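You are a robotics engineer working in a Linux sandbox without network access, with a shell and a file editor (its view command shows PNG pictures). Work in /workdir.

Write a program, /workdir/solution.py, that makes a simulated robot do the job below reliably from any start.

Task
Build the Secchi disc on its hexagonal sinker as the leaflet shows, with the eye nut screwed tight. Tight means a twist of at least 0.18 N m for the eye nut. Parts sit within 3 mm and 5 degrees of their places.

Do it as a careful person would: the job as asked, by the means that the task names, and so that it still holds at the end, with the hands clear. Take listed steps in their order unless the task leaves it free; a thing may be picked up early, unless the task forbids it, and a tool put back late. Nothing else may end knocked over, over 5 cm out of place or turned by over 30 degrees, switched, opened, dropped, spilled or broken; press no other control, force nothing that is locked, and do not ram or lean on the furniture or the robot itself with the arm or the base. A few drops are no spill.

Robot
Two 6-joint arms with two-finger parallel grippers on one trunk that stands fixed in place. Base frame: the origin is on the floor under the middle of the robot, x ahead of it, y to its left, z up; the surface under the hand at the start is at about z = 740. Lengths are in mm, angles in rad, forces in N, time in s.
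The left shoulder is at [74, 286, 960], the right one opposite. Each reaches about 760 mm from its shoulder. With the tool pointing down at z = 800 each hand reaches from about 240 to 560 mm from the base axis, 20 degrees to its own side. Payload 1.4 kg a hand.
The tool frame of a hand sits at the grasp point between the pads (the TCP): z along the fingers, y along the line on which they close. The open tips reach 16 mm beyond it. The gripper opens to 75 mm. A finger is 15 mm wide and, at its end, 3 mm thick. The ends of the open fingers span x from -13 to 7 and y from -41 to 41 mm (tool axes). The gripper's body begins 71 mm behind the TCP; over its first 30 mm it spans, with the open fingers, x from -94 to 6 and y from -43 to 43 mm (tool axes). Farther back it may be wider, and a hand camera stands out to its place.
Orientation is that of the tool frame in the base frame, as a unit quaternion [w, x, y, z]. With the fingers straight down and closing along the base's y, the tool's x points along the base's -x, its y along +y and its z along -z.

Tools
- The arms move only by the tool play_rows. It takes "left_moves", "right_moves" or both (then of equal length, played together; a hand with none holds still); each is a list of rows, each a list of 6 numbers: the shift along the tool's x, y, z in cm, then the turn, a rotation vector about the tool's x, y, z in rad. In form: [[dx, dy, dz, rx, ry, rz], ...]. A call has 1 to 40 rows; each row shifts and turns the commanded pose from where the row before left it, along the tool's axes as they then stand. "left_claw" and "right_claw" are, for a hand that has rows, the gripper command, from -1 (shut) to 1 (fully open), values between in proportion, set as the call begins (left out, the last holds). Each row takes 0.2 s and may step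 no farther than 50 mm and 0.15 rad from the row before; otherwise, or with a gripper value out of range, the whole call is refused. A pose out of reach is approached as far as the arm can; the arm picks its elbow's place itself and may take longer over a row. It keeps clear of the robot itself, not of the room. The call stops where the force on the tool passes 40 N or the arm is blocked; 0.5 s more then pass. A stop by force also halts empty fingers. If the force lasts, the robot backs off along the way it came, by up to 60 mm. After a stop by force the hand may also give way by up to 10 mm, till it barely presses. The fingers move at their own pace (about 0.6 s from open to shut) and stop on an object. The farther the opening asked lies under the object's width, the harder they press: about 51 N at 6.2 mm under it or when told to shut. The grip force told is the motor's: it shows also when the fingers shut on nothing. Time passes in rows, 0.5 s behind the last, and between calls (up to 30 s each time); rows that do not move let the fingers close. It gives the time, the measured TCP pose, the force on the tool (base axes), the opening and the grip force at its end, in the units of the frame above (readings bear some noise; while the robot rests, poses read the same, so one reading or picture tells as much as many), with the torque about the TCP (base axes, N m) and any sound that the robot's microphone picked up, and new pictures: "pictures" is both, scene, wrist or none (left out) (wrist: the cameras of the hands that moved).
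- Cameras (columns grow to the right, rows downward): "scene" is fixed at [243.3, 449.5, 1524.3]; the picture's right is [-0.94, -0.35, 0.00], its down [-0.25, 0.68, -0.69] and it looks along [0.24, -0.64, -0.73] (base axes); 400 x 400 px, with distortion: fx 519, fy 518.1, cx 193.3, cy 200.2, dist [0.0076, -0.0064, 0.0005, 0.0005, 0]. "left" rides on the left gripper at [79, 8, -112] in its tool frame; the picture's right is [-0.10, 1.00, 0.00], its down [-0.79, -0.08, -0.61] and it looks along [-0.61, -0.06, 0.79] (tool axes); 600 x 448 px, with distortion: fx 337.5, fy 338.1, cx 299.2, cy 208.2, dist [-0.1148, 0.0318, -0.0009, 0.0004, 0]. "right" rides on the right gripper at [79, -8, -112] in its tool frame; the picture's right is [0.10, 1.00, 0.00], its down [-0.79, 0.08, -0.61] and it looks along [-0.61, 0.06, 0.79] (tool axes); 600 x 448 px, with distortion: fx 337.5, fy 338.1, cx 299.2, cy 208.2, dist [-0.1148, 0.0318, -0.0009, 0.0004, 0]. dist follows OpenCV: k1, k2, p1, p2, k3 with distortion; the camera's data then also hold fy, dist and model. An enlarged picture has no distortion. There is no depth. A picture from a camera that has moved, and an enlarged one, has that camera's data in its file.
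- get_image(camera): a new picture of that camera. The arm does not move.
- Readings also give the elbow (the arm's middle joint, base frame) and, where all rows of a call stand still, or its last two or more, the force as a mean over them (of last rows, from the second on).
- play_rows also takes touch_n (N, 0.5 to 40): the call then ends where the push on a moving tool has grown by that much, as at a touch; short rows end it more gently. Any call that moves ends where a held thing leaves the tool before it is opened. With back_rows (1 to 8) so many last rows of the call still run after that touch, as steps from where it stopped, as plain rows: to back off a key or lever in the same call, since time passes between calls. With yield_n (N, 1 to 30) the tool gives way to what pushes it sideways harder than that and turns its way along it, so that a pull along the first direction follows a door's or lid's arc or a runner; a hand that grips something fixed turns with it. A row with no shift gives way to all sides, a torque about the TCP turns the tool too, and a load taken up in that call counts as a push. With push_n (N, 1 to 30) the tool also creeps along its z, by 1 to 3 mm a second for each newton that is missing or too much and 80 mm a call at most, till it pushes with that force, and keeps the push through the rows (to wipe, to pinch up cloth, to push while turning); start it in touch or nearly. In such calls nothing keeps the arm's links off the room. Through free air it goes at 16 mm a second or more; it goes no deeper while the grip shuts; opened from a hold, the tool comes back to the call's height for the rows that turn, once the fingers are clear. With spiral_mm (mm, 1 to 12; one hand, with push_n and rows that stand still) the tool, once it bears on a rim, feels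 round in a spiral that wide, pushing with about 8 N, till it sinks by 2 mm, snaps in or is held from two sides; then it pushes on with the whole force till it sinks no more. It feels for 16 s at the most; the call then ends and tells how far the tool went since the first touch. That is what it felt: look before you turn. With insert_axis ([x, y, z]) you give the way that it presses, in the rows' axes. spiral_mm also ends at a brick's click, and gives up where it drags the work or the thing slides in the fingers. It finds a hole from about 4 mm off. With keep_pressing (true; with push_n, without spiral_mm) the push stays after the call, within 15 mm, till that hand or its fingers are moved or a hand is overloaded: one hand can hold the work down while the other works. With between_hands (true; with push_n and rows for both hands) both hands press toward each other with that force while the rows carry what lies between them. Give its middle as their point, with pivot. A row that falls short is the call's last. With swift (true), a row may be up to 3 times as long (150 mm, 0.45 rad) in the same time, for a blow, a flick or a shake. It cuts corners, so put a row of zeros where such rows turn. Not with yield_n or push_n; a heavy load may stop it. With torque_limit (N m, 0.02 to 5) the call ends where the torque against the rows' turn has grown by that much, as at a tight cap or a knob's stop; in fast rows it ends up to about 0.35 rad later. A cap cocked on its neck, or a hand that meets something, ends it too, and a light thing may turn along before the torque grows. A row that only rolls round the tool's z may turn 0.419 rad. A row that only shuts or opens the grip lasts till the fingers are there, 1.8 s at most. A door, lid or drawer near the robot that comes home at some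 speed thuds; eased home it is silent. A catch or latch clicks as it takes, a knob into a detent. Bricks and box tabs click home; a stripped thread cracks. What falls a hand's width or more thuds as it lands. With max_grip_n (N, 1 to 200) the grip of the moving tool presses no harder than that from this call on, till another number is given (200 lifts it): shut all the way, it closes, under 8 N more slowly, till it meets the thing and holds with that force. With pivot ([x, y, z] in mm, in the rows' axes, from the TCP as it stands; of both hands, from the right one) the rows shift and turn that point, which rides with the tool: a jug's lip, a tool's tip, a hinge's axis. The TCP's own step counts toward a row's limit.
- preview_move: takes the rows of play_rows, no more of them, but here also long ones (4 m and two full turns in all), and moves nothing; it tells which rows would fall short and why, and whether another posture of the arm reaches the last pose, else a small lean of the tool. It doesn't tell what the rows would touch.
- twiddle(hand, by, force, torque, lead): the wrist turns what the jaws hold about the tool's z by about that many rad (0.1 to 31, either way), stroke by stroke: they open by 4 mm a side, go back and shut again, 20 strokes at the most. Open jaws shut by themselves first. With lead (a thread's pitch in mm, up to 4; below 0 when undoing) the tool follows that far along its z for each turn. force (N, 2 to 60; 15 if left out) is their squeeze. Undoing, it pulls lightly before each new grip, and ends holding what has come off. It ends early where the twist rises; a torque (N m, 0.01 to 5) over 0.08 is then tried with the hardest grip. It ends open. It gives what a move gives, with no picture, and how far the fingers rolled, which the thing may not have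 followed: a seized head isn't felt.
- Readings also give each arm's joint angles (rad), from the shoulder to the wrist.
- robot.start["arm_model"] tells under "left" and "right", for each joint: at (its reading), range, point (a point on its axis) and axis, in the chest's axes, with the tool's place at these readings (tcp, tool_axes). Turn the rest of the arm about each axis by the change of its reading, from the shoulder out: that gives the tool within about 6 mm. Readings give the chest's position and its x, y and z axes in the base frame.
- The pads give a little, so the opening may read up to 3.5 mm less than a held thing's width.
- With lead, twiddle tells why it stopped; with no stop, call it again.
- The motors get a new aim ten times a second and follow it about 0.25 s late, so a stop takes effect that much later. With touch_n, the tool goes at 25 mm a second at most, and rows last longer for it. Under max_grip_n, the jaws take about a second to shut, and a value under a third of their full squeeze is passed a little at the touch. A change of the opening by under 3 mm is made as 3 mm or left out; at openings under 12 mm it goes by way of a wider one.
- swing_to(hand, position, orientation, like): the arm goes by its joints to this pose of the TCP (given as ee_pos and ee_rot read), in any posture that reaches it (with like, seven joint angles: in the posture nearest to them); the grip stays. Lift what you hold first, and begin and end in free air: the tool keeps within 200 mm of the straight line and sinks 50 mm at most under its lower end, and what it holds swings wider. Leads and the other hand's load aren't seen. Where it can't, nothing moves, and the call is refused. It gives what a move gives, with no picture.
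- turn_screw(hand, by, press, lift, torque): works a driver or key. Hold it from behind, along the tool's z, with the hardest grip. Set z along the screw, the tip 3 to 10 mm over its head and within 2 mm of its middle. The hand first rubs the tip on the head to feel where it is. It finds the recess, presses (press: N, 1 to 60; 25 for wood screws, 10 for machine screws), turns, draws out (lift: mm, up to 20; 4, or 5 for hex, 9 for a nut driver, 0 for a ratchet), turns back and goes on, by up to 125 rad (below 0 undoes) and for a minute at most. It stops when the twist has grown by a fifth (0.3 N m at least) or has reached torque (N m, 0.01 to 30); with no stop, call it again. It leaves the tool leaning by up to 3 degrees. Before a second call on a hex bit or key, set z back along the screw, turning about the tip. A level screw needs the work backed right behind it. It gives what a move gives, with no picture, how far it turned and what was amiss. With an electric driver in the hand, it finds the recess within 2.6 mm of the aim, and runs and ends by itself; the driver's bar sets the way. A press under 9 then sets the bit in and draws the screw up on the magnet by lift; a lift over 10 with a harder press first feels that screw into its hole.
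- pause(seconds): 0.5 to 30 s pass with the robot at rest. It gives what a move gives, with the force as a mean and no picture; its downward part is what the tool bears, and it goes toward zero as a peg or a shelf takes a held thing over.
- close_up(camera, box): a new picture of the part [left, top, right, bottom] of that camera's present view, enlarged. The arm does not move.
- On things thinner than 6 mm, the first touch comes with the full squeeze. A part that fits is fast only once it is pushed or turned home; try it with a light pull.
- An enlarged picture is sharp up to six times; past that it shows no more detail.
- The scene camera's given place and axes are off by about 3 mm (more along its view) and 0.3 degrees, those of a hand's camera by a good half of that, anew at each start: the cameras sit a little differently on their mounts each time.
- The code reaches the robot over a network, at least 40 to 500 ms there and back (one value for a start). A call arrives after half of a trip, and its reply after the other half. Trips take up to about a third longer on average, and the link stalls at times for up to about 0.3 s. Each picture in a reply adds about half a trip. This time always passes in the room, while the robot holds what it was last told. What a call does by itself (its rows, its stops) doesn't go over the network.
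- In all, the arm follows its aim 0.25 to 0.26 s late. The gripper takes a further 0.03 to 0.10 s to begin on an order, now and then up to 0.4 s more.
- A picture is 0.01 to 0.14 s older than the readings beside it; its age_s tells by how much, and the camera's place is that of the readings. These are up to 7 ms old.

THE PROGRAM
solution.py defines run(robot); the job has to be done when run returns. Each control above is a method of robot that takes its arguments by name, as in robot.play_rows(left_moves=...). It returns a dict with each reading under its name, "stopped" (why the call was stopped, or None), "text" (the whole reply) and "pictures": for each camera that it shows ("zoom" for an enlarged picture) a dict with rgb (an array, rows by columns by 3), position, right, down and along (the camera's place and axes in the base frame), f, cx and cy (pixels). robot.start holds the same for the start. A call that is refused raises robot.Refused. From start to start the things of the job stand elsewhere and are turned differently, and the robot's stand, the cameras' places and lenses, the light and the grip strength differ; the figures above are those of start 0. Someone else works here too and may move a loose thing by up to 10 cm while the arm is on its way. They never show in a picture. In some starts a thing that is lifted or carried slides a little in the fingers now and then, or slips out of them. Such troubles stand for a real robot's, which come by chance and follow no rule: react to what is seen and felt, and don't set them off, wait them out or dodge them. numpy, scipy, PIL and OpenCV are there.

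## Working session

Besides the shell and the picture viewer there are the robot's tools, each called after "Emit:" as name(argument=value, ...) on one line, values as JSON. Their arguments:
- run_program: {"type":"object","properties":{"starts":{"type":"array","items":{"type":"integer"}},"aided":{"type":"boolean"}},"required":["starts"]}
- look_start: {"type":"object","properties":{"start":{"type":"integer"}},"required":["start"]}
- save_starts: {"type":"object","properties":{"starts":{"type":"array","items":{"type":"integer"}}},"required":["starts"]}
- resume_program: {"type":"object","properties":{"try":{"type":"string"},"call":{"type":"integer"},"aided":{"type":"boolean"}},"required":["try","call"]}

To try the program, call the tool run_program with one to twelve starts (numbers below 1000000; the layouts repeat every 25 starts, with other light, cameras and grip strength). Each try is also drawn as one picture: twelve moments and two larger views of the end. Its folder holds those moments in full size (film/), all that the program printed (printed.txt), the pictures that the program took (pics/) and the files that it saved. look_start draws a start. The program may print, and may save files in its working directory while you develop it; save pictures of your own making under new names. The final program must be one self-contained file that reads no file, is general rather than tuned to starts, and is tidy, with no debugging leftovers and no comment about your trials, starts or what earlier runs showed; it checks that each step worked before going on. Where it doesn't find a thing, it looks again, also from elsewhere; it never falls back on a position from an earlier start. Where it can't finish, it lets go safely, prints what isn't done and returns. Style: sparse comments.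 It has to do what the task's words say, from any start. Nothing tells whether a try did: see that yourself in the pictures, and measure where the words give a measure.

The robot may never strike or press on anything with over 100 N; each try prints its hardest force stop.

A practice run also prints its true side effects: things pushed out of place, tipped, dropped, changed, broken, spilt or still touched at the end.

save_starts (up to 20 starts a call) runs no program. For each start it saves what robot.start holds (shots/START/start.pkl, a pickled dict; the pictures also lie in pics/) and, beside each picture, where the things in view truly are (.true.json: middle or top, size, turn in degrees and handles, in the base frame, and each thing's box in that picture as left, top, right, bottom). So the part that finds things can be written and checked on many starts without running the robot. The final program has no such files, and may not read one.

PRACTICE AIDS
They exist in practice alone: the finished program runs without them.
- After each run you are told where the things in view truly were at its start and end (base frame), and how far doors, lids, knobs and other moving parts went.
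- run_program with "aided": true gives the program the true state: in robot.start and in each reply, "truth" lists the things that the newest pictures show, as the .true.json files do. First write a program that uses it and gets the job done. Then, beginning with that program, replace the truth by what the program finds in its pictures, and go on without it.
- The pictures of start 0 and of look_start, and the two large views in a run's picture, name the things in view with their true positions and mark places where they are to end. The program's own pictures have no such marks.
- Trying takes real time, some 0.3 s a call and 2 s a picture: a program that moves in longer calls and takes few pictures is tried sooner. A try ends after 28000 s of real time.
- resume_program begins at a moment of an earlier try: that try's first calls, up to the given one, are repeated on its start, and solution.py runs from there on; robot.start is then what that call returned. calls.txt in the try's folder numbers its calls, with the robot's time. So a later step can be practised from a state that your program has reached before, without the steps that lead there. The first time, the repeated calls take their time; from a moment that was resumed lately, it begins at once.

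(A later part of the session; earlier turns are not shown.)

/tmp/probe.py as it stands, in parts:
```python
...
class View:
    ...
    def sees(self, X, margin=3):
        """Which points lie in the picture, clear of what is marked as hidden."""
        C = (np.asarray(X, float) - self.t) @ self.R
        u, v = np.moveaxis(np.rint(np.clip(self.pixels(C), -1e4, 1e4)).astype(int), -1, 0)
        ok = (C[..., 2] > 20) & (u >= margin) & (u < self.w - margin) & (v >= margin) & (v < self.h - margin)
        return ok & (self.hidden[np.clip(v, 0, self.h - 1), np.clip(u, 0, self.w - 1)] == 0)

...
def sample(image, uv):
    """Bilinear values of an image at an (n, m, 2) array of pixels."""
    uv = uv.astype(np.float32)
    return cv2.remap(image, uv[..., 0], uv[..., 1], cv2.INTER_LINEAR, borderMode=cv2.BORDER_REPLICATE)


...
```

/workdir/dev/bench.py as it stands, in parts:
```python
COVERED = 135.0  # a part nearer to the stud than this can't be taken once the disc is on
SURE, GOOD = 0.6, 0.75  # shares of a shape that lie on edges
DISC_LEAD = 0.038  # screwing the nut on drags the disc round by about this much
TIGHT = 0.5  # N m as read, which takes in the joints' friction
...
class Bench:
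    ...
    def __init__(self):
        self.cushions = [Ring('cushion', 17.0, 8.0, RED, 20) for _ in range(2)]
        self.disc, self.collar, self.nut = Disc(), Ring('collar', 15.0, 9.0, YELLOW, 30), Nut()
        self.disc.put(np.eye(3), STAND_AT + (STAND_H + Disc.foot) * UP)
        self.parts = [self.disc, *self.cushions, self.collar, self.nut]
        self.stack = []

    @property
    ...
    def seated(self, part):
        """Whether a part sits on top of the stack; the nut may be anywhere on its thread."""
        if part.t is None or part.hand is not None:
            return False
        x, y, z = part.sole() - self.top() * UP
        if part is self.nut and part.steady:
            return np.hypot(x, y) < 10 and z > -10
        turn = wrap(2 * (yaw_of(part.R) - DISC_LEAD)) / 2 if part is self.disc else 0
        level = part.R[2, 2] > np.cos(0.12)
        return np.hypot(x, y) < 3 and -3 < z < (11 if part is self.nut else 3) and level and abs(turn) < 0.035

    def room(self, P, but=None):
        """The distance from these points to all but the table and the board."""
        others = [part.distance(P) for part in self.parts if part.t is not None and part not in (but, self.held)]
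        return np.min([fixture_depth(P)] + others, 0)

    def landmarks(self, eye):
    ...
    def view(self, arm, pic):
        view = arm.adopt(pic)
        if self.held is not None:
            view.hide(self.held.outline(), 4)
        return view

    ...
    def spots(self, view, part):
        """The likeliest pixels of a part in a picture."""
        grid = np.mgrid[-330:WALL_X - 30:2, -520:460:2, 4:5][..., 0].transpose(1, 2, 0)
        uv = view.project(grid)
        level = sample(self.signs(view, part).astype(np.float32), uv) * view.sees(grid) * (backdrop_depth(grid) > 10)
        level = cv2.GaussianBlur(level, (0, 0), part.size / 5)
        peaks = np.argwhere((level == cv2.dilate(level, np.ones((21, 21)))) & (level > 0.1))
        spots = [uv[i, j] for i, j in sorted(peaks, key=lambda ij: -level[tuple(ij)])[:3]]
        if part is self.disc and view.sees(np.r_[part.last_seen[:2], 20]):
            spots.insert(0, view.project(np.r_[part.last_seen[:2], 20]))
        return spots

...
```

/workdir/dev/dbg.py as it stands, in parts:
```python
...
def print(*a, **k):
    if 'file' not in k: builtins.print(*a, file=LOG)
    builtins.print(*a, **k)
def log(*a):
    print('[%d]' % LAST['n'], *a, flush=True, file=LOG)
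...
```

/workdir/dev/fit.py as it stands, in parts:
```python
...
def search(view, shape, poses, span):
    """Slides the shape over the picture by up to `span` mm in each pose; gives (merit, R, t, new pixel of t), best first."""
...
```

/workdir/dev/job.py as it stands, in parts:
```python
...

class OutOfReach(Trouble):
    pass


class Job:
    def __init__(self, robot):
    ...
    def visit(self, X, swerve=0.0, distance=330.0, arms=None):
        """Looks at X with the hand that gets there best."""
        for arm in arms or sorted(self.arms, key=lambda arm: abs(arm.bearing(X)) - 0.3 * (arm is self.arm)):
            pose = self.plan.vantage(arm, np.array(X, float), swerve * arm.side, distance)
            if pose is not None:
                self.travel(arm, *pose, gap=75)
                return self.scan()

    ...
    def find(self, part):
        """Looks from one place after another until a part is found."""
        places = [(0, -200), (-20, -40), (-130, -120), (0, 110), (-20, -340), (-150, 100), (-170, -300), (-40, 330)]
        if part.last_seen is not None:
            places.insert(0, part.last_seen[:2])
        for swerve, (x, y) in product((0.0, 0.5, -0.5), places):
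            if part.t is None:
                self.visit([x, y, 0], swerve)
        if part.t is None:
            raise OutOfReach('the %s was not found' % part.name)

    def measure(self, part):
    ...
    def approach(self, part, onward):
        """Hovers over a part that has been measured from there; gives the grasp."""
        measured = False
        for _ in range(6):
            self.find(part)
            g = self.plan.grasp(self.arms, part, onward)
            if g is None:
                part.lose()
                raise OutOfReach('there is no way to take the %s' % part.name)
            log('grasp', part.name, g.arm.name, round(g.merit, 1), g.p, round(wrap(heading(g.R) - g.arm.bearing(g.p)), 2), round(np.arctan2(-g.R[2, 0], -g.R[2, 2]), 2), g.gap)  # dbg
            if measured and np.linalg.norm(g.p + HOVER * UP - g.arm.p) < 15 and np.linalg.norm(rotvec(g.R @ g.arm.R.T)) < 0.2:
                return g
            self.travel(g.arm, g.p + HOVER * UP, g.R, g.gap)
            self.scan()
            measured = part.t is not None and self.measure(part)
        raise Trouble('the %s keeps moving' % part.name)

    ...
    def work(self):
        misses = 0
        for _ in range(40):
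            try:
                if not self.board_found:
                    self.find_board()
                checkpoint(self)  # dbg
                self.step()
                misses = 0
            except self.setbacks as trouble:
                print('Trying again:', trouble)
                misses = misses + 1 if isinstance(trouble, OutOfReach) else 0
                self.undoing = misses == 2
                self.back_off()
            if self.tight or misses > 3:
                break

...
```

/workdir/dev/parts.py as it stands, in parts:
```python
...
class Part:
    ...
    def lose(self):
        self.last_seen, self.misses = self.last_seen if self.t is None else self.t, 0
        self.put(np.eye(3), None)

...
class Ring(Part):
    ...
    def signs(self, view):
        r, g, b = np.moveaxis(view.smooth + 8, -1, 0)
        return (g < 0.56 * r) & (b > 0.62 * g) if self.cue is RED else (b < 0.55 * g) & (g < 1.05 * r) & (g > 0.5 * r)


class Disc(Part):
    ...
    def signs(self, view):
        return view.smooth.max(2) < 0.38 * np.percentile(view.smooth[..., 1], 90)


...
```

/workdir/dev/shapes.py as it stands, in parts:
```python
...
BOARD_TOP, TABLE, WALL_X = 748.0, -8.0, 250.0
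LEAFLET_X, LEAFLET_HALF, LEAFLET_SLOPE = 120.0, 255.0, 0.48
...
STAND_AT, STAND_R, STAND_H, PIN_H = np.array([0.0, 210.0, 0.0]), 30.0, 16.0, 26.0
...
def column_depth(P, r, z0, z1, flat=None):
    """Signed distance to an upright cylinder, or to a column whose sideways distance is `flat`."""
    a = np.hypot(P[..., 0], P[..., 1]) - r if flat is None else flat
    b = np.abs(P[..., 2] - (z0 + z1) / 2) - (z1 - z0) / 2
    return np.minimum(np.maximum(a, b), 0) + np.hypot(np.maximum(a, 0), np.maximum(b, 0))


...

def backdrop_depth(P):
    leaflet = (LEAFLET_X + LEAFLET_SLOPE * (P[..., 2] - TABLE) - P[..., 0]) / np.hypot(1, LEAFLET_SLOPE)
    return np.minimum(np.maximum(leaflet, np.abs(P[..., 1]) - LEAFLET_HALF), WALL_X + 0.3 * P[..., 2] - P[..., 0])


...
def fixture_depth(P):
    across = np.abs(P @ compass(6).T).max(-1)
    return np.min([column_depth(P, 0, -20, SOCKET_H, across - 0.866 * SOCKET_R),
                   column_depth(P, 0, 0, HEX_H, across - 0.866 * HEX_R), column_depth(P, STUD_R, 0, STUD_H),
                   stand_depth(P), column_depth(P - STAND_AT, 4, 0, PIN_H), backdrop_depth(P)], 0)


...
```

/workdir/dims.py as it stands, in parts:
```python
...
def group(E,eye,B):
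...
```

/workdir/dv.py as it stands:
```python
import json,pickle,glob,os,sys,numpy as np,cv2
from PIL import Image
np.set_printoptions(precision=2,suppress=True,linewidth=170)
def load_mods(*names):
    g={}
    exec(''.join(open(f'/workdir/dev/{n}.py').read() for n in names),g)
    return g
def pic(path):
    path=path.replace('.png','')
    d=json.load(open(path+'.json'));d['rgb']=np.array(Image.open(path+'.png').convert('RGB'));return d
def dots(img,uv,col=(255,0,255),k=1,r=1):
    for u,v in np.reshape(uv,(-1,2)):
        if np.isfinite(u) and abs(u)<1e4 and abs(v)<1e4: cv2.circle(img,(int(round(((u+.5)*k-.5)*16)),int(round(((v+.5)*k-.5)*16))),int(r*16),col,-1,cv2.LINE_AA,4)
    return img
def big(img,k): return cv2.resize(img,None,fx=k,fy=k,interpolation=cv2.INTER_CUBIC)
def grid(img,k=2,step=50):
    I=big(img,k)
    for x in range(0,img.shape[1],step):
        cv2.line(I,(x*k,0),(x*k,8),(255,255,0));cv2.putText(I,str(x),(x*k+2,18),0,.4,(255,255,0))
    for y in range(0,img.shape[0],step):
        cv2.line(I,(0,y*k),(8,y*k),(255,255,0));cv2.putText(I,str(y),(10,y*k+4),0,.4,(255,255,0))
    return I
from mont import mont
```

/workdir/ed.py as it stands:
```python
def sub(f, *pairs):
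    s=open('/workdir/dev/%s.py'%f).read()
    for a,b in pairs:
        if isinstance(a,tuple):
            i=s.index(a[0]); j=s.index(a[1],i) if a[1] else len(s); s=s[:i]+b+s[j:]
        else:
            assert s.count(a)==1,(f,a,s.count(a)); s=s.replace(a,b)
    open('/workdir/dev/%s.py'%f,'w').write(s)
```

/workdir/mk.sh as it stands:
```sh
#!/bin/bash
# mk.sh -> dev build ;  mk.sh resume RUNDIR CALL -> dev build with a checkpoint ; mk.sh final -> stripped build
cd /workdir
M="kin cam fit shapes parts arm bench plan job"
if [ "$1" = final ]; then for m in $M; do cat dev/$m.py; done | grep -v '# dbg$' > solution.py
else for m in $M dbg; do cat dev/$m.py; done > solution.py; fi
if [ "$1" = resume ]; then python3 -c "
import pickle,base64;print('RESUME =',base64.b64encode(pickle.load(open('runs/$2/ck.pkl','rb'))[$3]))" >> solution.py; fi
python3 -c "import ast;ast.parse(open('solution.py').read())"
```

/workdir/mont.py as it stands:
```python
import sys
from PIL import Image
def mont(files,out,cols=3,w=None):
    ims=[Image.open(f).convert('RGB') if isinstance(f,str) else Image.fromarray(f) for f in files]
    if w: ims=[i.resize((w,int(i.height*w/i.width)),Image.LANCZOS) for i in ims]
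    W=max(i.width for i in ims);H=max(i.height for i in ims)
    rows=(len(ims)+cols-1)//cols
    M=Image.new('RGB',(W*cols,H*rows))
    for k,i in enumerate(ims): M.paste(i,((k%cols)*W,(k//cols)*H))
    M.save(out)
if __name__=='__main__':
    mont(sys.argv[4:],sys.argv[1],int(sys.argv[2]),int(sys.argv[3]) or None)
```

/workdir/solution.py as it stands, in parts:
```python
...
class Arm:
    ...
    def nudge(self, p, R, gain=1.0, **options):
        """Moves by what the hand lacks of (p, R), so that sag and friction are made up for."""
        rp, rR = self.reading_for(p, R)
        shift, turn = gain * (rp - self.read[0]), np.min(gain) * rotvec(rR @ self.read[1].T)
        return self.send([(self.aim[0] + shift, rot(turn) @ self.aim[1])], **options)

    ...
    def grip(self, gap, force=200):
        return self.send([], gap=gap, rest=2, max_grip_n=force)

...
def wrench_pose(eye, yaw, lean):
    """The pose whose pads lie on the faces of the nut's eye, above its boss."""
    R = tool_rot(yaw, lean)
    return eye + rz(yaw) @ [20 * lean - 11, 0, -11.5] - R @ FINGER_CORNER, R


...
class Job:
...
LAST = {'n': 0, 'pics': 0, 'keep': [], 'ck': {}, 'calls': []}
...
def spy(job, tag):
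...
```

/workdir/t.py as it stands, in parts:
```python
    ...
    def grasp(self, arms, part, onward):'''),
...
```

```bash
cd /workdir && grep -E '\] (spy|turn)' runs/032_start207/log.txt | sed -E "s/ +/ /g; s/'//g; s/\(d disc[^)]*\), //; s/\(ye nut[^)]*\),? ?//" | awk '/turn/{t=$0; sub(/.*turn /,"",t); next} {sub(/^[^ ]* spy /,""); print $0 "  <- " t; t=""}' | cut -c1-170 | head -72
```

```text
back 6 yaw 2.24 [0. 0.] [-0.03 0.03 0.03] 0.82 [(sinker, -90.0, 0)]  <- 
shut 7 yaw 2.14 [0.01 0. ] [0.01 0.01 0.03] 0.82 [(sinker, -90.0, 0)]  <- 
step 8 yaw 2.13 [0. 0.01] [0.03 0.01 0.02] 0.81 [(sinker, -90.0, 0)]  <- 1.43 0.11 7.5 [3.5 0.9 2.2] [-0.54 0.53 -0.41]
step 9 yaw 2.09 [0.01 0.01] [0.03 0.01 0.03] 0.81 [(sinker, -90.0, 0)]  <- 1.08 0.08 7.5 [3.9 2. 1.1] [-0.41 0.06 -0.06]
step 10 yaw 2.05 [0.01 0. ] [0.03 0.01 0.03] 0.8 [(sinker, -90.0, 0)]  <- 0.73 0.13 7.2 [6.5 4.1 1.4] [-0.35 0.32 -0.18]
step 11 yaw 1.97 [ 0.05 -0.01] [ 0.07 -0.07 0.02] 0.81 [(sinker, -90.0, 0)]  <- 0.38 0.13 7.2 [-8.6 -5.7 0.2] [-0.36 -0.22 -1.14]
step 12 yaw 1.88 [ 0. -0.01] [ 0.04 -0.04 0.03] 0.81 [(sinker, -90.0, 0)]  <- 0.03 0.02 7.2 [-4.9 -3.3 0.1] [ 0.6 -0.9 -0.53]
step 13 yaw 1.84 [ 0. -0.02] [ 0.03 -0.05 0.03] 0.81 [(sinker, -90.0, 0)]  <- -0.32 0.1 7.2 [-4.3 -3.5 0. ] [-0.03 0.2 -0.44]
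step 14 yaw 1.54 [ 0.02 -0.02] [-0.01 -0.18 0.04] 0.81 [(sinker, -91.0, 0)]  <- -0.62 0.13 7.2 [-9.5 -8.6 0. ] [ 0.81 -0.17 -0.89]
open 16 yaw 1.53 [0.01 0. ] [-0.01 -0.18 0.03] 0.8 [(sinker, -91.0, 0)]  <- [407] spy turned 15 yaw 1.53 [ 0.01 -0.01] [-0.02 -0.17 0.03] 0.81 [(sinker, -91.0, 0)]
back 17 yaw 1.52 [0.01 0.01] [-0.02 -0.18 0.03] 0.82 [(sinker, -91.0, 0)]  <- 
shut 18 yaw 1.45 [ 0.02 -0.01] [-0.12 -0.13 0.02] 0.81 [(sinker, -91.0, 0)]  <- 
step 19 yaw 1.40 [0.01 0.02] [-0.09 -0.11 0.03] 0.81 [(sinker, -91.0, 0)]  <- 1.43 0.1 7.5 [6.9 2.9 0.5] [-0.27 -0.01 -1.06]
step 20 yaw 1.38 [0. 0.01] [-0.1 -0.09 0.04] 0.8 [(sinker, -91.0, 0)]  <- 1.08 0.04 7.5 [ 1.9 0. -0.2] [-0.76 0.3 -1.52]
step 21 yaw 1.33 [0.02 0.01] [-0.09 -0.14 0.03] 0.8 [(sinker, -91.0, 0)]  <- 0.73 0.07 7.5 [ 4. 1.6 -0.5] [-0.43 -0.4 -1.3 ]
step 22 yaw 1.27 [ 0.03 -0.02] [-0.09 -0.18 0.02] 0.81 [(sinker, -91.0, 0)]  <- 0.38 0.1 7.5 [-2.3 -1.7 -2.6] [-0.53 -0.26 -1.56]
step 23 yaw 1.23 [ 0.01 -0.01] [-0.09 -0.17 0.01] 0.82 [(sinker, -91.0, 0)]  <- 0.03 0.11 7.5 [ 1.2 0. -1.9] [-0.38 0.15 -1.38]
step 24 yaw 1.24 [ 0.08 -0.15] [-0.26 -0.3 0.04] 0.82 [(sinker, -91.0, 0)]  <- -0.32 0.1 7.5 [-1.3 -0.1 -2.4] [-0.5 -0.34 -1.21]
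step 25 yaw 1.12 [-0. -0.] [-0.22 -0.14 0.03] 0.82 [(sinker, -91.0, 0)]  <- -0.62 -0.04 7.5 [11.4 8. 0.2] [ 0.55 1.05 -0.51]
open 27 yaw 1.12 [0.01 0. ] [-0.21 -0.14 0.03] 0.81 [(sinker, -91.0, 0)]  <- [429] spy turned 26 yaw 1.12 [-0. -0.] [-0.22 -0.14 0.03] 0.82 [(sinker, -91.0, 0)]
back 28 yaw 1.11 [0. 0.01] [-0.19 -0.16 0.01] 0.82 [(sinker, -91.0, 0)]  <- 
shut 29 yaw 1.41 [0.01 0.02] [-0.38 -0.26 0.02] 0.84 [(sinker, -90.0, 0)]  <- 
step 30 yaw 1.38 [-0.02 0.02] [-0.36 -0.24 0.02] 0.82 [(sinker, -90.0, 0)]  <- 1.43 0.13 7.5 [10.1 4.2 0.8] [-0.97 0.22 0.16]
step 31 yaw 1.34 [-0.01 0.02] [-0.37 -0.23 0.02] 0.81 [(sinker, -90.0, 0)]  <- 1.08 0.12 7.5 [10. 4.2 1.3] [-1.25 0.09 0.62]
step 32 yaw 1.31 [-0.01 0.03] [-0.33 -0.22 0.03] 0.82 [(sinker, -90.0, 0)]  <- 0.73 0.1 7.5 [3.3 1.1 2.8] [-0.64 -0.69 -0.07]
step 33 yaw 1.26 [-0.01 0.03] [-0.27 -0.22 0.02] 0.81 [(sinker, -90.0, 0)]  <- 0.38 0.12 7.5 [-3.4 -1.2 0.3] [-0.15 -1.23 -0.3 ]
step 34 yaw 1.23 [-0.01 0.03] [-0.24 -0.21 0.01] 0.81 [(sinker, -90.0, 0)]  <- 0.03 0.06 7.5 [-10.3 -7.6 0.4] [-0.57 -0.16 -0.98]
step 35 yaw 1.21 [-0.01 0.01] [-0.26 -0.16 0.03] 0.83 [(sinker, -90.0, 0)]  <- -0.32 0.09 7.5 [-4.6 -5.3 0.1] [-0.25 0.27 -0.8 ]
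step 36 yaw 1.18 [-0. 0.] [-0.25 -0.18 0.02] 0.83 [(sinker, -90.0, 0)]  <- -0.62 0.08 7.5 [-2.8 -1.7 0.4] [ 1.29 -1.28 -0.57]
open 38 yaw 1.16 [0.01 0. ] [-0.26 -0.17 0.02] 0.81 [(sinker, -90.0, 0)]  <- [451] spy turned 37 yaw 1.17 [-0. 0.01] [-0.26 -0.18 0.03] 0.83 [(sinker, -90.0, 0)]
back 39 yaw 1.16 [0.01 0. ] [-0.24 -0.19 0.01] 0.83 [(sinker, -90.0, 0)]  <- 
shut 40 yaw 1.03 [0.02 0. ] [-0.26 -0.27 0.03] 0.83 [(sinker, -90.0, 0)]  <- 
step 41 yaw 1.00 [0.04 0.01] [-0.23 -0.3 0.02] 0.8 [(sinker, -91.0, 0)]  <- 1.43 0.1 7.5 [6.9 2.7 1. ] [-0.08 0.23 -0.22]
step 42 yaw 0.96 [0.01 0.01] [-0.21 -0.28 0.01] 0.8 [(sinker, -91.0, 0)]  <- 1.08 0.16 7.5 [-7.8 -4.3 -0.9] [-0.46 0.93 -0.67]
step 43 yaw 0.92 [ 0.03 -0. ] [-0.21 -0.3 0.02] 0.8 [(sinker, -91.0, 0)]  <- 0.73 0.05 7.5 [-0.7 -0.6 -2.8] [ 0.84 -1.04 0.04]
step 44 yaw 0.89 [-0.01 -0.01] [-0.22 -0.29 0.01] 0.81 [(sinker, -91.0, 0)]  <- 0.38 0.16 7.5 [9.1 4.7 0.2] [ 0.07 0.54 -0.08]
step 45 yaw 0.89 [ 0.03 -0.02] [-0.23 -0.32 0.02] 0.81 [(sinker, -91.0, 0)]  <- 0.03 0.12 7.5 [-3.4 -2.1 0.3] [ 0.56 -0.71 -1.1 ]
step 46 yaw 0.88 [ 0.01 -0.02] [-0.26 -0.26 0.02] 0.82 [(sinker, -91.0, 0)]  <- -0.32 0.14 7.5 [-6.9 -6.5 0.6] [ 0.2 -0.02 -0.92]
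step 47 yaw 0.87 [-0.01 -0.01] [-0.24 -0.25 0.01] 0.84 [(sinker, -91.0, 0)]  <- -0.62 0.04 7.5 [-11.3 -9.8 -1.2] [ 1. -0.39 -1.22]
open 49 yaw 0.86 [0. 0.] [-0.24 -0.26 0.01] 0.82 [(sinker, -91.0, 0)]  <- [473] spy turned 48 yaw 0.86 [ 0. -0.01] [-0.26 -0.25 0.01] 0.83 [(sinker, -91.0, 0)]
back 51 yaw 0.85 [0.01 0. ] [-0.26 -0.26 0.01] 0.83 [(sinker, -91.0, 0)]  <- 
shut 52 yaw 0.71 [0.02 0.01] [-0.21 -0.19 0.01] 0.83 [(sinker, -90.0, 0)]  <- 
step 53 yaw 0.46 [0.02 0.04] [-0.12 -0.12 0.02] 0.81 [(sinker, -91.0, 0)]  <- 1.43 0.11 7.5 [-7. -2.9 0. ] [ 0.71 -1.81 -2.14]
step 54 yaw 0.29 [-0.09 0.09] [-0.06 0. 0.01] 0.8 [(sinker, -91.0, 0)]  <- 1.08 0.1 7.2 [3.5 2. 1.3] [-0.82 0.4 -1.95]
step 55 yaw 0.09 [-0.07 0.11] [-0.06 0.1 0.03] 0.79 [(sinker, -91.0, 0)]  <- 0.73 0.03 7.2 [8.1 4.3 0.5] [-0.58 0.69 -1.85]
step 56 yaw -0.39 [ 0.08 -0.1 ] [-0.22 -0.26 0.01] 0.82 [(sinker, -91.0, 0)]  <- 0.38 0.11 7.2 [ 0.8 0.5 -1.4] [-0.79 -0.68 -1.96]
step 57 yaw -0.44 [ 0.02 -0. ] [-0.16 -0.15 0.02] 0.81 [(sinker, -91.0, 0)]  <- 0.03 0.1 7.2 [-3.8 -3.5 -4.4] [-0.62 0.32 -2.33]
step 58 yaw -0.56 [-0.19 -0.01] [-0.12 -0.01 0.02] 0.81 [(sinker, -92.0, 0)]  <- -0.32 0.11 7.2 [ 2.5 0. -5.2] [-0.32 0.83 -1.7 ]
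step 59 yaw -0.61 [-0.1 -0.09] [-0.2 -0.04 0.02] 0.81 [(sinker, -92.0, 0)]  <- -0.62 0.01 7.2 [-11.4 -8.3 -7.2] [ 0.37 0.04 -2.09]
open 61 yaw -0.59 [0.03 0. ] [-0.2 -0.06 0.01] 0.83 [(sinker, -92.0, 0)]  <- [498] spy turned 60 yaw -0.61 [-0.1 -0.09] [-0.2 -0.04 0.02] 0.81 [(sinker, -92.0, 0)]
back 62 yaw -0.60 [0.03 0. ] [-0.18 -0.05 0.01] 0.83 [(sinker, -92.0, 0)]  <- 
shut 63 yaw -0.73 [0.01 0.01] [-0.23 0.03 0.01] 0.83 [(sinker, -91.0, 0)]  <- 
step 64 yaw -0.82 [0.02 0.01] [-0.17 0.03 -0.01] 0.82 [(sinker, -91.0, 0)]  <- 1.43 0.17 7.5 [12.4 4.5 1. ] [-0.95 -0.42 -1.58]
step 65 yaw -0.92 [0.01 0.03] [-0.17 0.09 0. ] 0.8 [(sinker, -91.0, 0)]  <- 1.08 0.11 7.5 [ 3.2 1.6 -0.8] [-1.44 -0.21 -2.08]
step 66 yaw -0.95 [ 0.03 -0. ] [-0.19 0.09 0.01] 0.81 [(sinker, -92.0, 0)]  <- 0.73 0.07 7.5 [4.8 1.7 0.1] [-1.39 -0.45 -1.96]
step 67 yaw -1.36 [0.02 0.02] [-0.07 -0.02 0.01] 0.8 [(sinker, -92.0, 0)]  <- 0.38 0.1 7.5 [-3.1 -2.5 -4. ] [-1.48 -0.7 -2.26]
step 68 yaw -1.43 [ 0.06 -0.11] [-0.16 -0.09 0.01] 0.81 [(sinker, -92.0, 0)]  <- 0.03 0.09 7.5 [-1.4 -2.3 -3.7] [-1.82 0.36 -2.03]
step 69 yaw -1.44 [0.01 0.01] [-0.1 -0.02 0.01] 0.8 [(sinker, -92.0, 0)]  <- -0.32 0.09 7.5 [ 0.2 -1.2 -3.6] [-1. 1.12 -1.8 ]
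step 70 yaw -1.45 [-0. 0.07] [-0.05 0. 0.02] 0.81 [(sinker, -92.0, 0)]  <- -0.62 0.1 7.5 [-7.4 -5.7 -6. ] [ 0.2 0.86 -2.1 ]
open 72 yaw -1.44 [0.03 0. ] [-0.13 0. 0.02] 0.82 [(sinker, -92.0, 0)]  <- [520] spy turned 71 yaw -1.45 [-0. 0.07] [-0.05 0. 0.02] 0.81 [(sinker, -92.0, 0)]
back 73 yaw -1.44 [ 0.02 -0. ] [-0.14 -0.01 0.02] 0.8 [(sinker, -92.0, 0)]  <- 
shut 74 yaw -1.24 [0.04 0. ] [-0.19 -0.05 0.01] 0.82 [(sinker, -91.0, 0)]  <- 
step 75 yaw -1.28 [0.01 0.01] [-0.15 -0.03 0.01] 0.82 [(sinker, -91.0, 0)]  <- 1.43 0.11 7.5 [5.1 2.3 0. ] [-0.05 0.72 -0.87]
step 76 yaw -1.32 [0.04 0. ] [-0.16 -0.06 0.01] 0.8 [(sinker, -91.0, 0)]  <- 1.08 0.06 7.5 [1.7 1.7 1. ] [ 0.25 -0.46 -1.08]
step 77 yaw -1.36 [ 0.03 -0. ] [-0.18 -0.07 0.02] 0.81 [(sinker, -91.0, 0)]  <- 0.73 0.12 7.5 [ 0.4 0.3 -0.1] [-0.49 0.58 -1.19]
step 78 yaw -1.49 [ 0.04 -0.02] [-0.16 -0.14 0.01] 0.8 [(sinker, -92.0, 0)]  <- 0.38 0.17 7.5 [ 9.1 6.1 -0.2] [-0.29 0.43 -0.77]
step 79 yaw -1.52 [ 0.07 -0.03] [-0.19 -0.17 0.03] 0.81 [(sinker, -92.0, 0)]  <- 0.03 0.12 7.5 [-3.2 -2.5 -3.3] [ 0.82 -0.94 -1.44]
step 80 yaw -1.52 [ 0.09 -0.22] [-0.29 -0.3 0.02] 0.82 [(sinker, -92.0, 0)]  <- -0.32 0.16 7.5 [ 9.6 5.9 -1.7] [-0.45 0.61 -0.52]
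step 81 yaw -1.59 [ 0.03 -0.03] [-0.22 -0.14 0.03] 0.81 [(sinker, -92.0, 0)]  <- -0.62 0.16 7.5 [-9.6 -7.9 -5.8] [ 0.32 0.02 -1.69]
open 83 yaw -1.58 [ 0.03 -0.01] [-0.21 -0.13 0.02] 0.82 [(sinker, -92.0, 0)]  <- [542] spy turned 82 yaw -1.59 [ 0.03 -0.03] [-0.23 -0.14 0.03] 0.81 [(sinker, -92.0, 0)]
back 84 yaw -1.59 [ 0.03 -0.01] [-0.21 -0.13 0.03] 0.82 [(sinker, -92.0, 0)]  <- 
```

```bash
cd /workdir; cat > dev/exp.py <<'E'


VS = [dict(turn=0.08, step=0.35, force=12), dict(turn=0.14, step=0.7, force=12), dict(turn=0.03, step=0.35, force=12), dict(turn=0.08, step=0.35, force=30)]
def stroke(self, eye, yaw, last, lean):
    arm = self.arm
    LAST['k'] = LAST.get('k', 0) + 1
    if LAST['k'] > 11: raise SystemExit
    V = VS[LAST['k'] % 4]
    arm.grip(0, V['force'])
    spy(self, 'shut%d' % (LAST['k'] % 4))
    while yaw > last + 0.01:
        yaw = max(yaw - V['step'], last)
        arm.nudge(*wrench_pose(eye, yaw, lean), 1.0, turn=V['turn'], gap=0, max_grip_n=V['force'])
        spy(self, 'step')
    return False
Job.stroke = stroke
E
./mk.sh resume 031_start207 381 && sed -i "/spy(self, 'back')/d; /spy(self, 'turned')/d; /spy(self, 'open')/d" solution.py && cat dev/exp.py >> solution.py
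```

```text
(no output)
```

Emit:
resume_program(try="031_start207", call=381, aided=true)

```text
start 207: the program ran to its end; ended at 868 s after 199 calls; force stops 0; side effects: none; picture: runs/033_start207/film.png
truly, at the start (base frame, mm): rubber cushion middle [515.0, -152.0, 752.0], turned -153.0 degrees; rubber cushion middle [384.0, -173.0, 751.0], turned 89.0 degrees; quartered disc middle [492.0, 190.0, 774.0], turned -90.0 degrees; brass collar middle [493.0, 66.0, 752.0], turned -103.0 degrees; eye nut middle [411.0, -253.0, 752.0], turned -21.0 degrees; hexagonal sinker middle [492.0, -20.0, 791.0], turned -90.0 degrees; green work board middle [492.0, 30.0, 757.0], turned -90.0 degrees; secchi disc leaflet middle [690.0, 34.0, 883.0], turned -89.0 degrees
truly, at the end (base frame, mm): rubber cushion middle [492.0, -20.0, 810.0], turned 116.0 degrees; quartered disc middle [491.0, -20.0, 796.0], turned -94.0 degrees; brass collar middle [492.0, -20.0, 818.0], turned -152.0 degrees; eye nut middle [492.0, -20.0, 849.0], turned 144.0 degrees; green work board middle [492.0, 30.0, 757.0], turned -90.0 degrees; secchi disc leaflet middle [690.0, 34.0, 883.0], turned -89.0 degrees
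```

```bash
cd /workdir && python3 - <<'E'
import re,glob
f=sorted(glob.glob('runs/*_start207/log.txt'))[-1];print(f)
prev=None
for l in open(f):
    m=re.search(r'spy (\w+) \d+ yaw (\S+)',l)
    if m:
        y=float(m.group(2))
        if m.group(1).startswith('shut'): print('\n',m.group(1),y,end=': ')
        else: print('%.2f'%(y-prev),end=' ')
        prev=y
E
python3 mont.py m.png 2 600 runs/031_start217/pics/005_left.png $(ls runs/031_start217/pics/*right.png | sed -n 2p) $(ls runs/031_start200/pics/*left.png | sed -n 2p) $(ls runs/031_start200/pics/*right.png | sed -n 2p)
```

```text
runs/033_start207/log.txt

 shut1 2.1: -0.09 -0.18 -0.17 -0.56 
 shut2 1.0: -0.08 -0.12 -0.04 -0.05 -0.03 -0.05 -0.04 
 shut3 0.63: -0.18 -0.22 -0.13 -0.16 -0.01 -0.07 -0.01 
 shut0 -0.11: -0.06 -0.11 -0.07 -0.04 -0.28 -0.23 -0.04 
 shut1 -1.15: -0.19 -0.07 -0.12 -0.07 
 shut2 -1.91: -0.11 -0.11 -0.14 -0.48 -0.08 -0.14 -0.06 
 shut3 -2.89: 0.13 -0.01 -0.05 -0.04 0.03 -0.06 -0.05 
 shut0 -2.8: -0.09 -0.10 -0.09 -0.27 0.05 -0.07 -0.06 
 shut1 -3.33: -0.12 -0.10 0.01 -0.07 
 shut2 -3.56: -0.04 0.01 -0.07 -0.05 -0.03 0.06 0.08 
 shut3 -3.69: 0.03 0.21 0.05 -0.06 -0.08 0.01 0.02 
```

View /workdir/m.png

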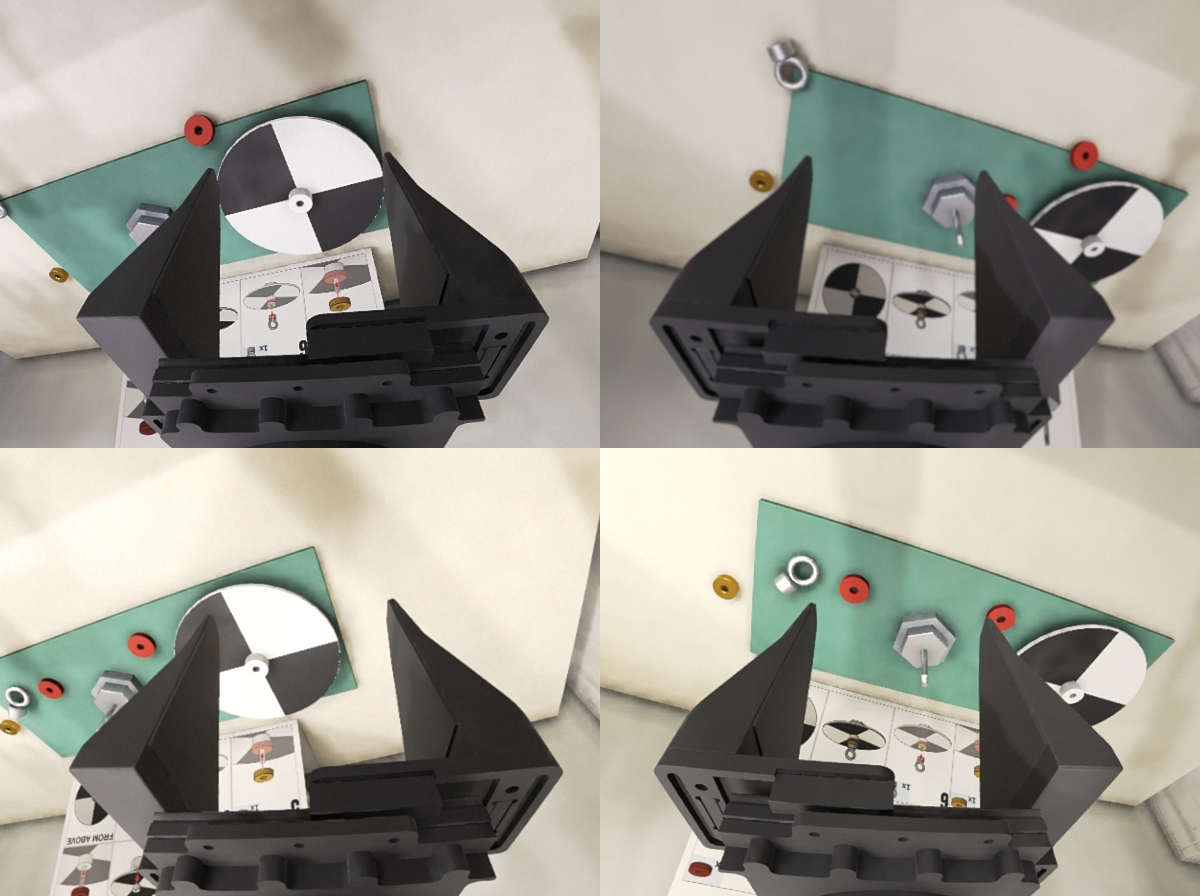

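```bash
cd /workdir && grep -B14 -A1 'fingers missed' runs/031_start207/log.txt | cut -c1-200; echo; grep -B7 -A1 'not where it was' runs/031_start209/log.txt | cut -c1-200;echo; grep -B6 -A2 'as it should' runs/031_start209/log.txt | cut -c1-200; echo; sed -n '/^\[168\] STEP/,/^\[19[0-9]\]/p' runs/031_start203/log.txt | cut -c1-200 | head -20; cat kp.py | head -20
```

```text
[274] miss [-0.49  1.62  3.62] [ 1.   0.  -1.8] 0
[277] down [ -89.95 -228.19    7.69] [ 2.2   1.11 -0.75] [-0.8 -0.3  0. ] 3.0 22.8
[278] down [ -87.77 -227.83    5.64] [ 0.36  0.66 -1.79] [ 0.5 -0.3  0.8] 3.9 22.8
[279] down [ -88.62 -228.12    4.1 ] [ 0.1   0.11 -2.17] [-1.1 -0.4  1.1] 4.3 22.8
[280] down [ -88.24 -227.93    3.99] [-0.95 -0.04 -4.06] [-3.  -0.7  2.4] 6.1 22.8
[281] down [ -85.92 -228.15    3.65] [-3.99  0.06 -6.02] [-1.  -0.4  3.9] 8.0 22.8
[283] measure eye nut 0.85 94 [ -81.24 -240.14    3.54] [-0.37 -0.86 -0.34] -16.4 ERR [-0.9  0.5  0.8] yaw -15.0 tilt 111
[283] miss [-4.5   1.76 -1.19] [ 5.6  0.7 -2.3] 0
[287] down [ -90.73 -230.65    6.02] [ 2.45 -1.69 -1.64] [-1.2 -0.2  0.4] 2.3 22.8
[288] down [ -89.68 -230.34    3.11] [ 1.57 -1.15 -1.43] [-1.7  0.4  1.8] 2.1 22.8
[289] down [ -87.5  -230.87    2.49] [-0.69 -1.43 -2.49] [0.8 0.5 3.4] 3.1 22.8
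[290] measure eye nut 0.91 95 [ -81.46 -240.72    2.02] [-0.34 -0.87 -0.37] -17.4 ERR [-0.3 -0.1  0.4] yaw -17.0 tilt 113
[290] miss [-3.22  1.47 -1.33] [0.8 0.5 3.4] 0
[291] gap 0.0 40.3 [ 5.45 -3.05  1.  ] [-0.5 -0.3  0.5]
Trying again: the fingers missed the eye nut
[293] STEP ['cushion', 'disc', 'cushion', 'collar'] board [492.0, 30.0, 757.0] -90.0 cpu 26

[74] grasp collar left 27.3 [-6.76 87.23 18.7 ] -0.85 0.35 44.0
[75] travel left [-6.76 87.23 63.7 ] 28.9 1
[77] cal left 0 0.0 [ 0.01  0.07 -0.01] [ 0.49  0.75 -0.32] [1.02 1.28 0.73] 0.74 253.1620971688241
[78] measure collar 0.96 73 [-5.66 83.77  4.38] [-0.    0.01  1.  ] -0.0 ERR [ 0.3 -0.2  0.4] yaw -2.0 tilt 0
[78] grasp collar left 29.6 [-6.76 86.91 18.43] -0.85 0.36 44.0
[80] cal left 0 0.0 [ 0.02  0.08 -0.02] [-0.27  0.26 -0.28] [0.61 0.85 0.42] 0.82 186.99989494557136
[81] measure collar 0.0 48 [-6.16 83.85  4.34] [-0.    0.01  1.  ] -0.0 ERR [-49.2  13.8   0.3] yaw 0.0 tilt 0
Trying again: the collar is not where it was
[83] STEP ['cushion'] board [542.0, 80.0, 757.0] -90.0 cpu 13

[333] down [-189.26 -124.97   14.3 ] [-0.21  0.78 -2.06] [ 0.4 -0.5  1.6] 8.0 49.9
[334] down [-189.55 -124.44   12.01] [-0.41 -0.02 -2.33] [0.8 0.7 0.2] 8.2 49.9
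[336] measure eye nut 0.9 124 [-189.54 -124.99   24.11] [-0.02  0.03  1.  ] 28.3 ERR [0.6 0.8 0.6] yaw 28.0 tilt 0
[336] miss [-1.14  0.48 -0.99] [-0.5  0.1  0.8] 0
[337] gap 34.7 27.0 [0.35 1.73 1.77] [ 0.8 -0.9 -0.7]
[339] held eye nut 0.42 100 [ 6.35  7.42 15.77] [ 0.1  -0.06 -0.99] 35.9 [-184.98 -117.47   54.5 ] ERR [ 6.3  4.9 28.6] yaw 30.0 tilt 9
Trying again: the eye nut is not in the fingers as it should be
[340] STOPPED stopped in row 1 (left hand): the held thing left the tool; the commanded pose is now the measured one
[340] STEP ['cushion', 'disc', 'cushion', 'collar'] board [542.0, 80.0, 757.0] -90.0 cpu 28

[168] STEP ['cushion'] board [492.0, 80.0, 757.0] -90.0 cpu 18
[168] travel left [-58.52  38.74 183.78] 106.6 1
[170] cal left 0 0.0 [-0.01 -0.   -0.01] [-0.15 -0.62 -0.25] [0.62 0.76 0.64] 0.35 320.46952027399936
[170] cal left 1 0.0 [-0.01 -0.   -0.01] [-0.16 -0.6  -0.25] [0.62 0.76 0.64] 0.35 320.4683589865139
[170] cal left 1 1.0 [ 0.02 -0.02  0.  ] [-0.16 -0.93 -0.33] [30.04 30.04  0.64] 0.36 320.4573778578357
[171] spot disc (0.82, 147, array([-1.06, -0.16, 52.78]), array([0.01, 0.01, 1.  ]), 'ERR [-0.1 -0.2  1.8] yaw -88.0 tilt 0')
[171] STEP ['cushion', 'disc'] board [492.0, 80.0, 757.0] -90.0 cpu 20
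[171] grasp cushion left 40.0 [ -91.62 -128.34   18.71] 0.02 0.51 48.0
[172] travel left [ -91.62 -128.34   63.71] 18.3 1
[174] cal left 0 0.0 [-0.   -0.03 -0.02] [-0.31 -0.62  0.7 ] [0.99 1.09 0.68] 0.93 67.47185927637956
[175] measure cushion 0.99 80 [ -88.42 -131.41    4.91] [-0.    0.01  1.  ] -0.0 ERR [-0.4  0.6  0.9] yaw 47.0 tilt 0
[175] grasp cushion left 42.0 [ -91.4  -127.81   19.  ] 0.02 0.51 48.0
[178] cal left 0 0.0 [0.05 0.02 0.  ] [-0.24  0.25 -0.75] [0.61 0.69 0.43] 0.91 62.64779601550553
[179] measure cushion 0.99 77 [ -88.44 -131.45    4.38] [-0.  0.  1.] -0.0 ERR [-0.4  0.6  0.4] yaw 47.0 tilt 0
[179] miss [ -0.14  -0.37 -17.41] [ 0.4 -0.6  0.2] 0
[186] down [ -90.49 -130.98    4.71] [ 0.37  2.43 -3.12] [-4.   5.   0.9] 2.0 47.9
[187] down [ -89.8  -130.68    4.1 ] [-0.37  2.42 -4.58] [-1.3  0.5  0.9] 3.4 47.9
[188] down [ -89.86 -130.66    3.2 ] [ 0.75  3.74 -5.54] [ 4.2 -4.9 -0.1] 4.3 47.9
[189] down [ -89.67 -130.      1.33] [ 0.13  3.24 -5.64] [-1.8  2.9 -0.1] 4.4 47.9
[190] measure cushion 0.86 75 [ -87.17 -132.06    4.08] [-0.  0.  1.] 0.0 ERR [ 0.8 -0.1  0.1] yaw 47.0 tilt 0
# helpers for keep.pkl
from dv import *
def load_run(r,g):
    K=pickle.load(open(f'/workdir/runs/{r}/keep.pkl','rb'))
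    F=sorted(glob.glob(f'/workdir/runs/{r}/pics/*.png'),key=lambda f:(int(os.path.basename(f).split('_')[0]),f))
    for k in K: k['file']=F[min(k['pic']-1,len(F)-1)]
    return K
def view_of(k,g):
    v=g['View'](pic(k['file']));v.R,v.t=k['R'],k['t'];v.hidden=cv2.imdecode(np.frombuffer(k['hidden'],np.uint8),0);return v
def bench_of(k,g):
    B=g['Bench']();parts,stack=k['bench']
    for p,(pose,hand,Rt,steady) in zip(B.parts,parts):
        p.put(*Rt) if Rt else p.lose()
        p.steady=steady
    B.stack=[B.parts[i] for i in stack];return B
def part_of(k,B): return {'cushion':B.cushions[0],'collar':B.collar,'disc':B.disc,'eye nut':B.nut}[k['name']]
def draw(k,g,model=True):
    v=view_of(k,g);B=bench_of(k,g);I=v.rgb.copy()
    sh=B.landmarks if k['tag']=='cal' else part_of(k,B).edges
    E=g['moved'](sh((v.t-k['ft'])@k['fR']),k['fR'],k['ft']);E=E[v.sees(E[:,:3])]
```

```bash
cd /workdir && grep -n "backdrop_depth\|fixture_depth\|OutOfReach\|undoing" dev/*.py | cut -c1-150 && python3 - <<'E'
from ed import sub
sub('shapes',("""def backdrop_depth(P):
    leaflet = (LEAFLET_X + LEAFLET_SLOPE * (P[..., 2] - TABLE) - P[..., 0]) / np.hypot(1, LEAFLET_SLOPE)
    return np.minimum(np.maximum(leaflet, np.abs(P[..., 1]) - LEAFLET_HALF), WALL_X + 0.3 * P[..., 2] - P[..., 0])
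""","""def backdrop_depth(P, leaflet):
    x, y, z = np.moveaxis(P - leaflet, -1, 0)
    face = (LEAFLET_SLOPE * z - x) / np.hypot(1, LEAFLET_SLOPE)
    return np.minimum(np.maximum(face, np.abs(y) - LEAFLET_HALF), WALL_X + 0.3 * P[..., 2] - P[..., 0])
"""),("column_depth(P - STAND_AT, 4, 0, PIN_H), backdrop_depth(P)], 0)","column_depth(P - STAND_AT, 4, 0, PIN_H)], 0)"))
sub('bench',("DISC_LEAD = 0.038","DISC_LEAD = 0.052"),("abs(turn) < 0.035","abs(turn) < 0.025"),
("        self.stack = []\n","        self.stack, self.leaflet = [], np.array([LEAFLET_X, 0.0, TABLE])\n"),
("return np.min([fixture_depth(P)] + others, 0)\n",'''return np.min([fixture_depth(P), backdrop_depth(P, self.leaflet)] + others, 0)

    def shift_leaflet(self, X):
        """Takes the leaflet, whose place varies, to stand a little farther from X; tells whether it may."""
        if self.leaflet[0] > LEAFLET_X + 12 or backdrop_depth(X, self.leaflet) > 110:
            return False
        self.leaflet = self.leaflet + [5, -35 * np.sign(X[1]), 0]
        return True
'''),
("level = sample(self.signs(view, part).astype(np.float32), uv) * view.sees(grid) * (backdrop_depth(grid) > 10)\n        level = cv2.GaussianBlur(level, (0, 0), part.size / 5)",
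"level = sample(self.signs(view, part).astype(np.float32), uv) * view.sees(grid)\n        level = cv2.GaussianBlur(level * (backdrop_depth(grid, self.leaflet) > 10), (0, 0), part.size / 5)"))
sub('job',("""        for swerve, (x, y) in product((0.0, 0.5, -0.5), places):
            if part.t is None:
                self.visit([x, y, 0], swerve)
        if part.t is None:
            raise OutOfReach('the %s was not found' % part.name)
""","""        for swerve in (0.0, 0.5, -0.5):
            for x, y in places:
                if part.t is not None:
                    return
                self.visit([x, y, 0], swerve)
            if part.t is None and part.last_seen is not None:
                self.bench.shift_leaflet(part.last_seen)
        if part.t is None:
            raise OutOfReach('the %s was not found' % part.name, True)
"""),
("""            if g is None:
                part.lose()
                raise OutOfReach('there is no way to take the %s' % part.name)
""","""            while g is None and self.bench.shift_leaflet(part.t):
                g = self.plan.grasp(self.arms, part, onward)
            if g is None:
                part.lose()
                raise OutOfReach('there is no way to take the %s' % part.name, np.linalg.norm(part.last_seen[:2]) < COVERED + 60)
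"""),
("""class OutOfReach(Trouble):
    pass
""","""class OutOfReach(Trouble):
    def __init__(self, text, disc_may_hinder):
        super().__init__(text)
        self.disc_may_hinder = disc_may_hinder
"""),("self.undoing = misses == 2","self.undoing = misses == 2 and trouble.disc_may_hinder"))
E
grep -n "product" dev/*.py; head -20 dev/kin.py; cat lay.py
```

```text
dev/bench.py:58:        return np.min([fixture_depth(P)] + others, 0)
dev/bench.py:169:        level = sample(self.signs(view, part).astype(np.float32), uv) * view.sees(grid) * (backdrop_depth(grid) > 10)
dev/job.py:7:class OutOfReach(Trouble):
dev/job.py:17:        self.board_found = self.undoing = self.wrenched = self.tight = False
dev/job.py:127:            raise OutOfReach('the %s was not found' % part.name)
dev/job.py:164:                raise OutOfReach('there is no way to take the %s' % part.name)
dev/job.py:421:        if self.undoing and bench.disc in bench.stack:
dev/job.py:423:        self.undoing = False
dev/job.py:454:                misses = misses + 1 if isinstance(trouble, OutOfReach) else 0
dev/job.py:455:                self.undoing = misses == 2
dev/parts.py:72:        if fixture_depth(X + 8 * UP) < self.r:
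dev/shapes.py:63:def backdrop_depth(P):
dev/shapes.py:72:def fixture_depth(P):
dev/shapes.py:76:                   stand_depth(P), column_depth(P - STAND_AT, 4, 0, PIN_H), backdrop_depth(P)], 0)
dev/kin.py:7:from itertools import product
"""Builds the Secchi disc on its sinker: cushion, disc, cushion, collar, and the eye nut screwed tight.

The hand cameras find the parts by fitting their edges, and correct the arms' poses by the edges of the work board.
"""
from collections import namedtuple
from functools import lru_cache
from itertools import product

import numpy as np
import cv2
from scipy.optimize import minimize
from scipy.spatial.transform import Rotation as Rot

UP = np.array([0.0, 0.0, 1.0])
Q_LOW = np.array([-2.583, -1.535, 0.035, -1.535, 0.035, -2.059])
Q_HIGH = np.array([3.019, 2.059, 3.054, 1.535, 3.106, 2.059])
UPPER, FORE, FORE_BEND = 264.0, np.hypot(245.0, 60.0), np.arctan2(60.0, 245.0)


def rot(v):
from dv import *
def truths(s):
    T={}
    for f in glob.glob(f'/workdir/shots/{s%25}/pics/*.true.json'):
        d=json.load(open(f));d=d['things'] if isinstance(d,dict) else d
        for t in d: T[(t['name'],tuple(t['centre']))]=t
    T=list(T.values());S=np.array([t for t in T if 'quartered' in t['name']][0]['centre'])-[0,210,26]
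    return T,S
if __name__=='__main__':
    for s in range(25):
        T,S=truths(s)
        print(s,S[:2],' '.join('%s%s%s'%(t['name'].split()[-1][:3],(t['centre']-S).astype(int).tolist(),'t%d'%t['tilt'] if t['tilt'] not in (0,104) else '') for t in T if t['name'].split()[-1] in('cushion','collar','nut')).replace(', ',','))
```

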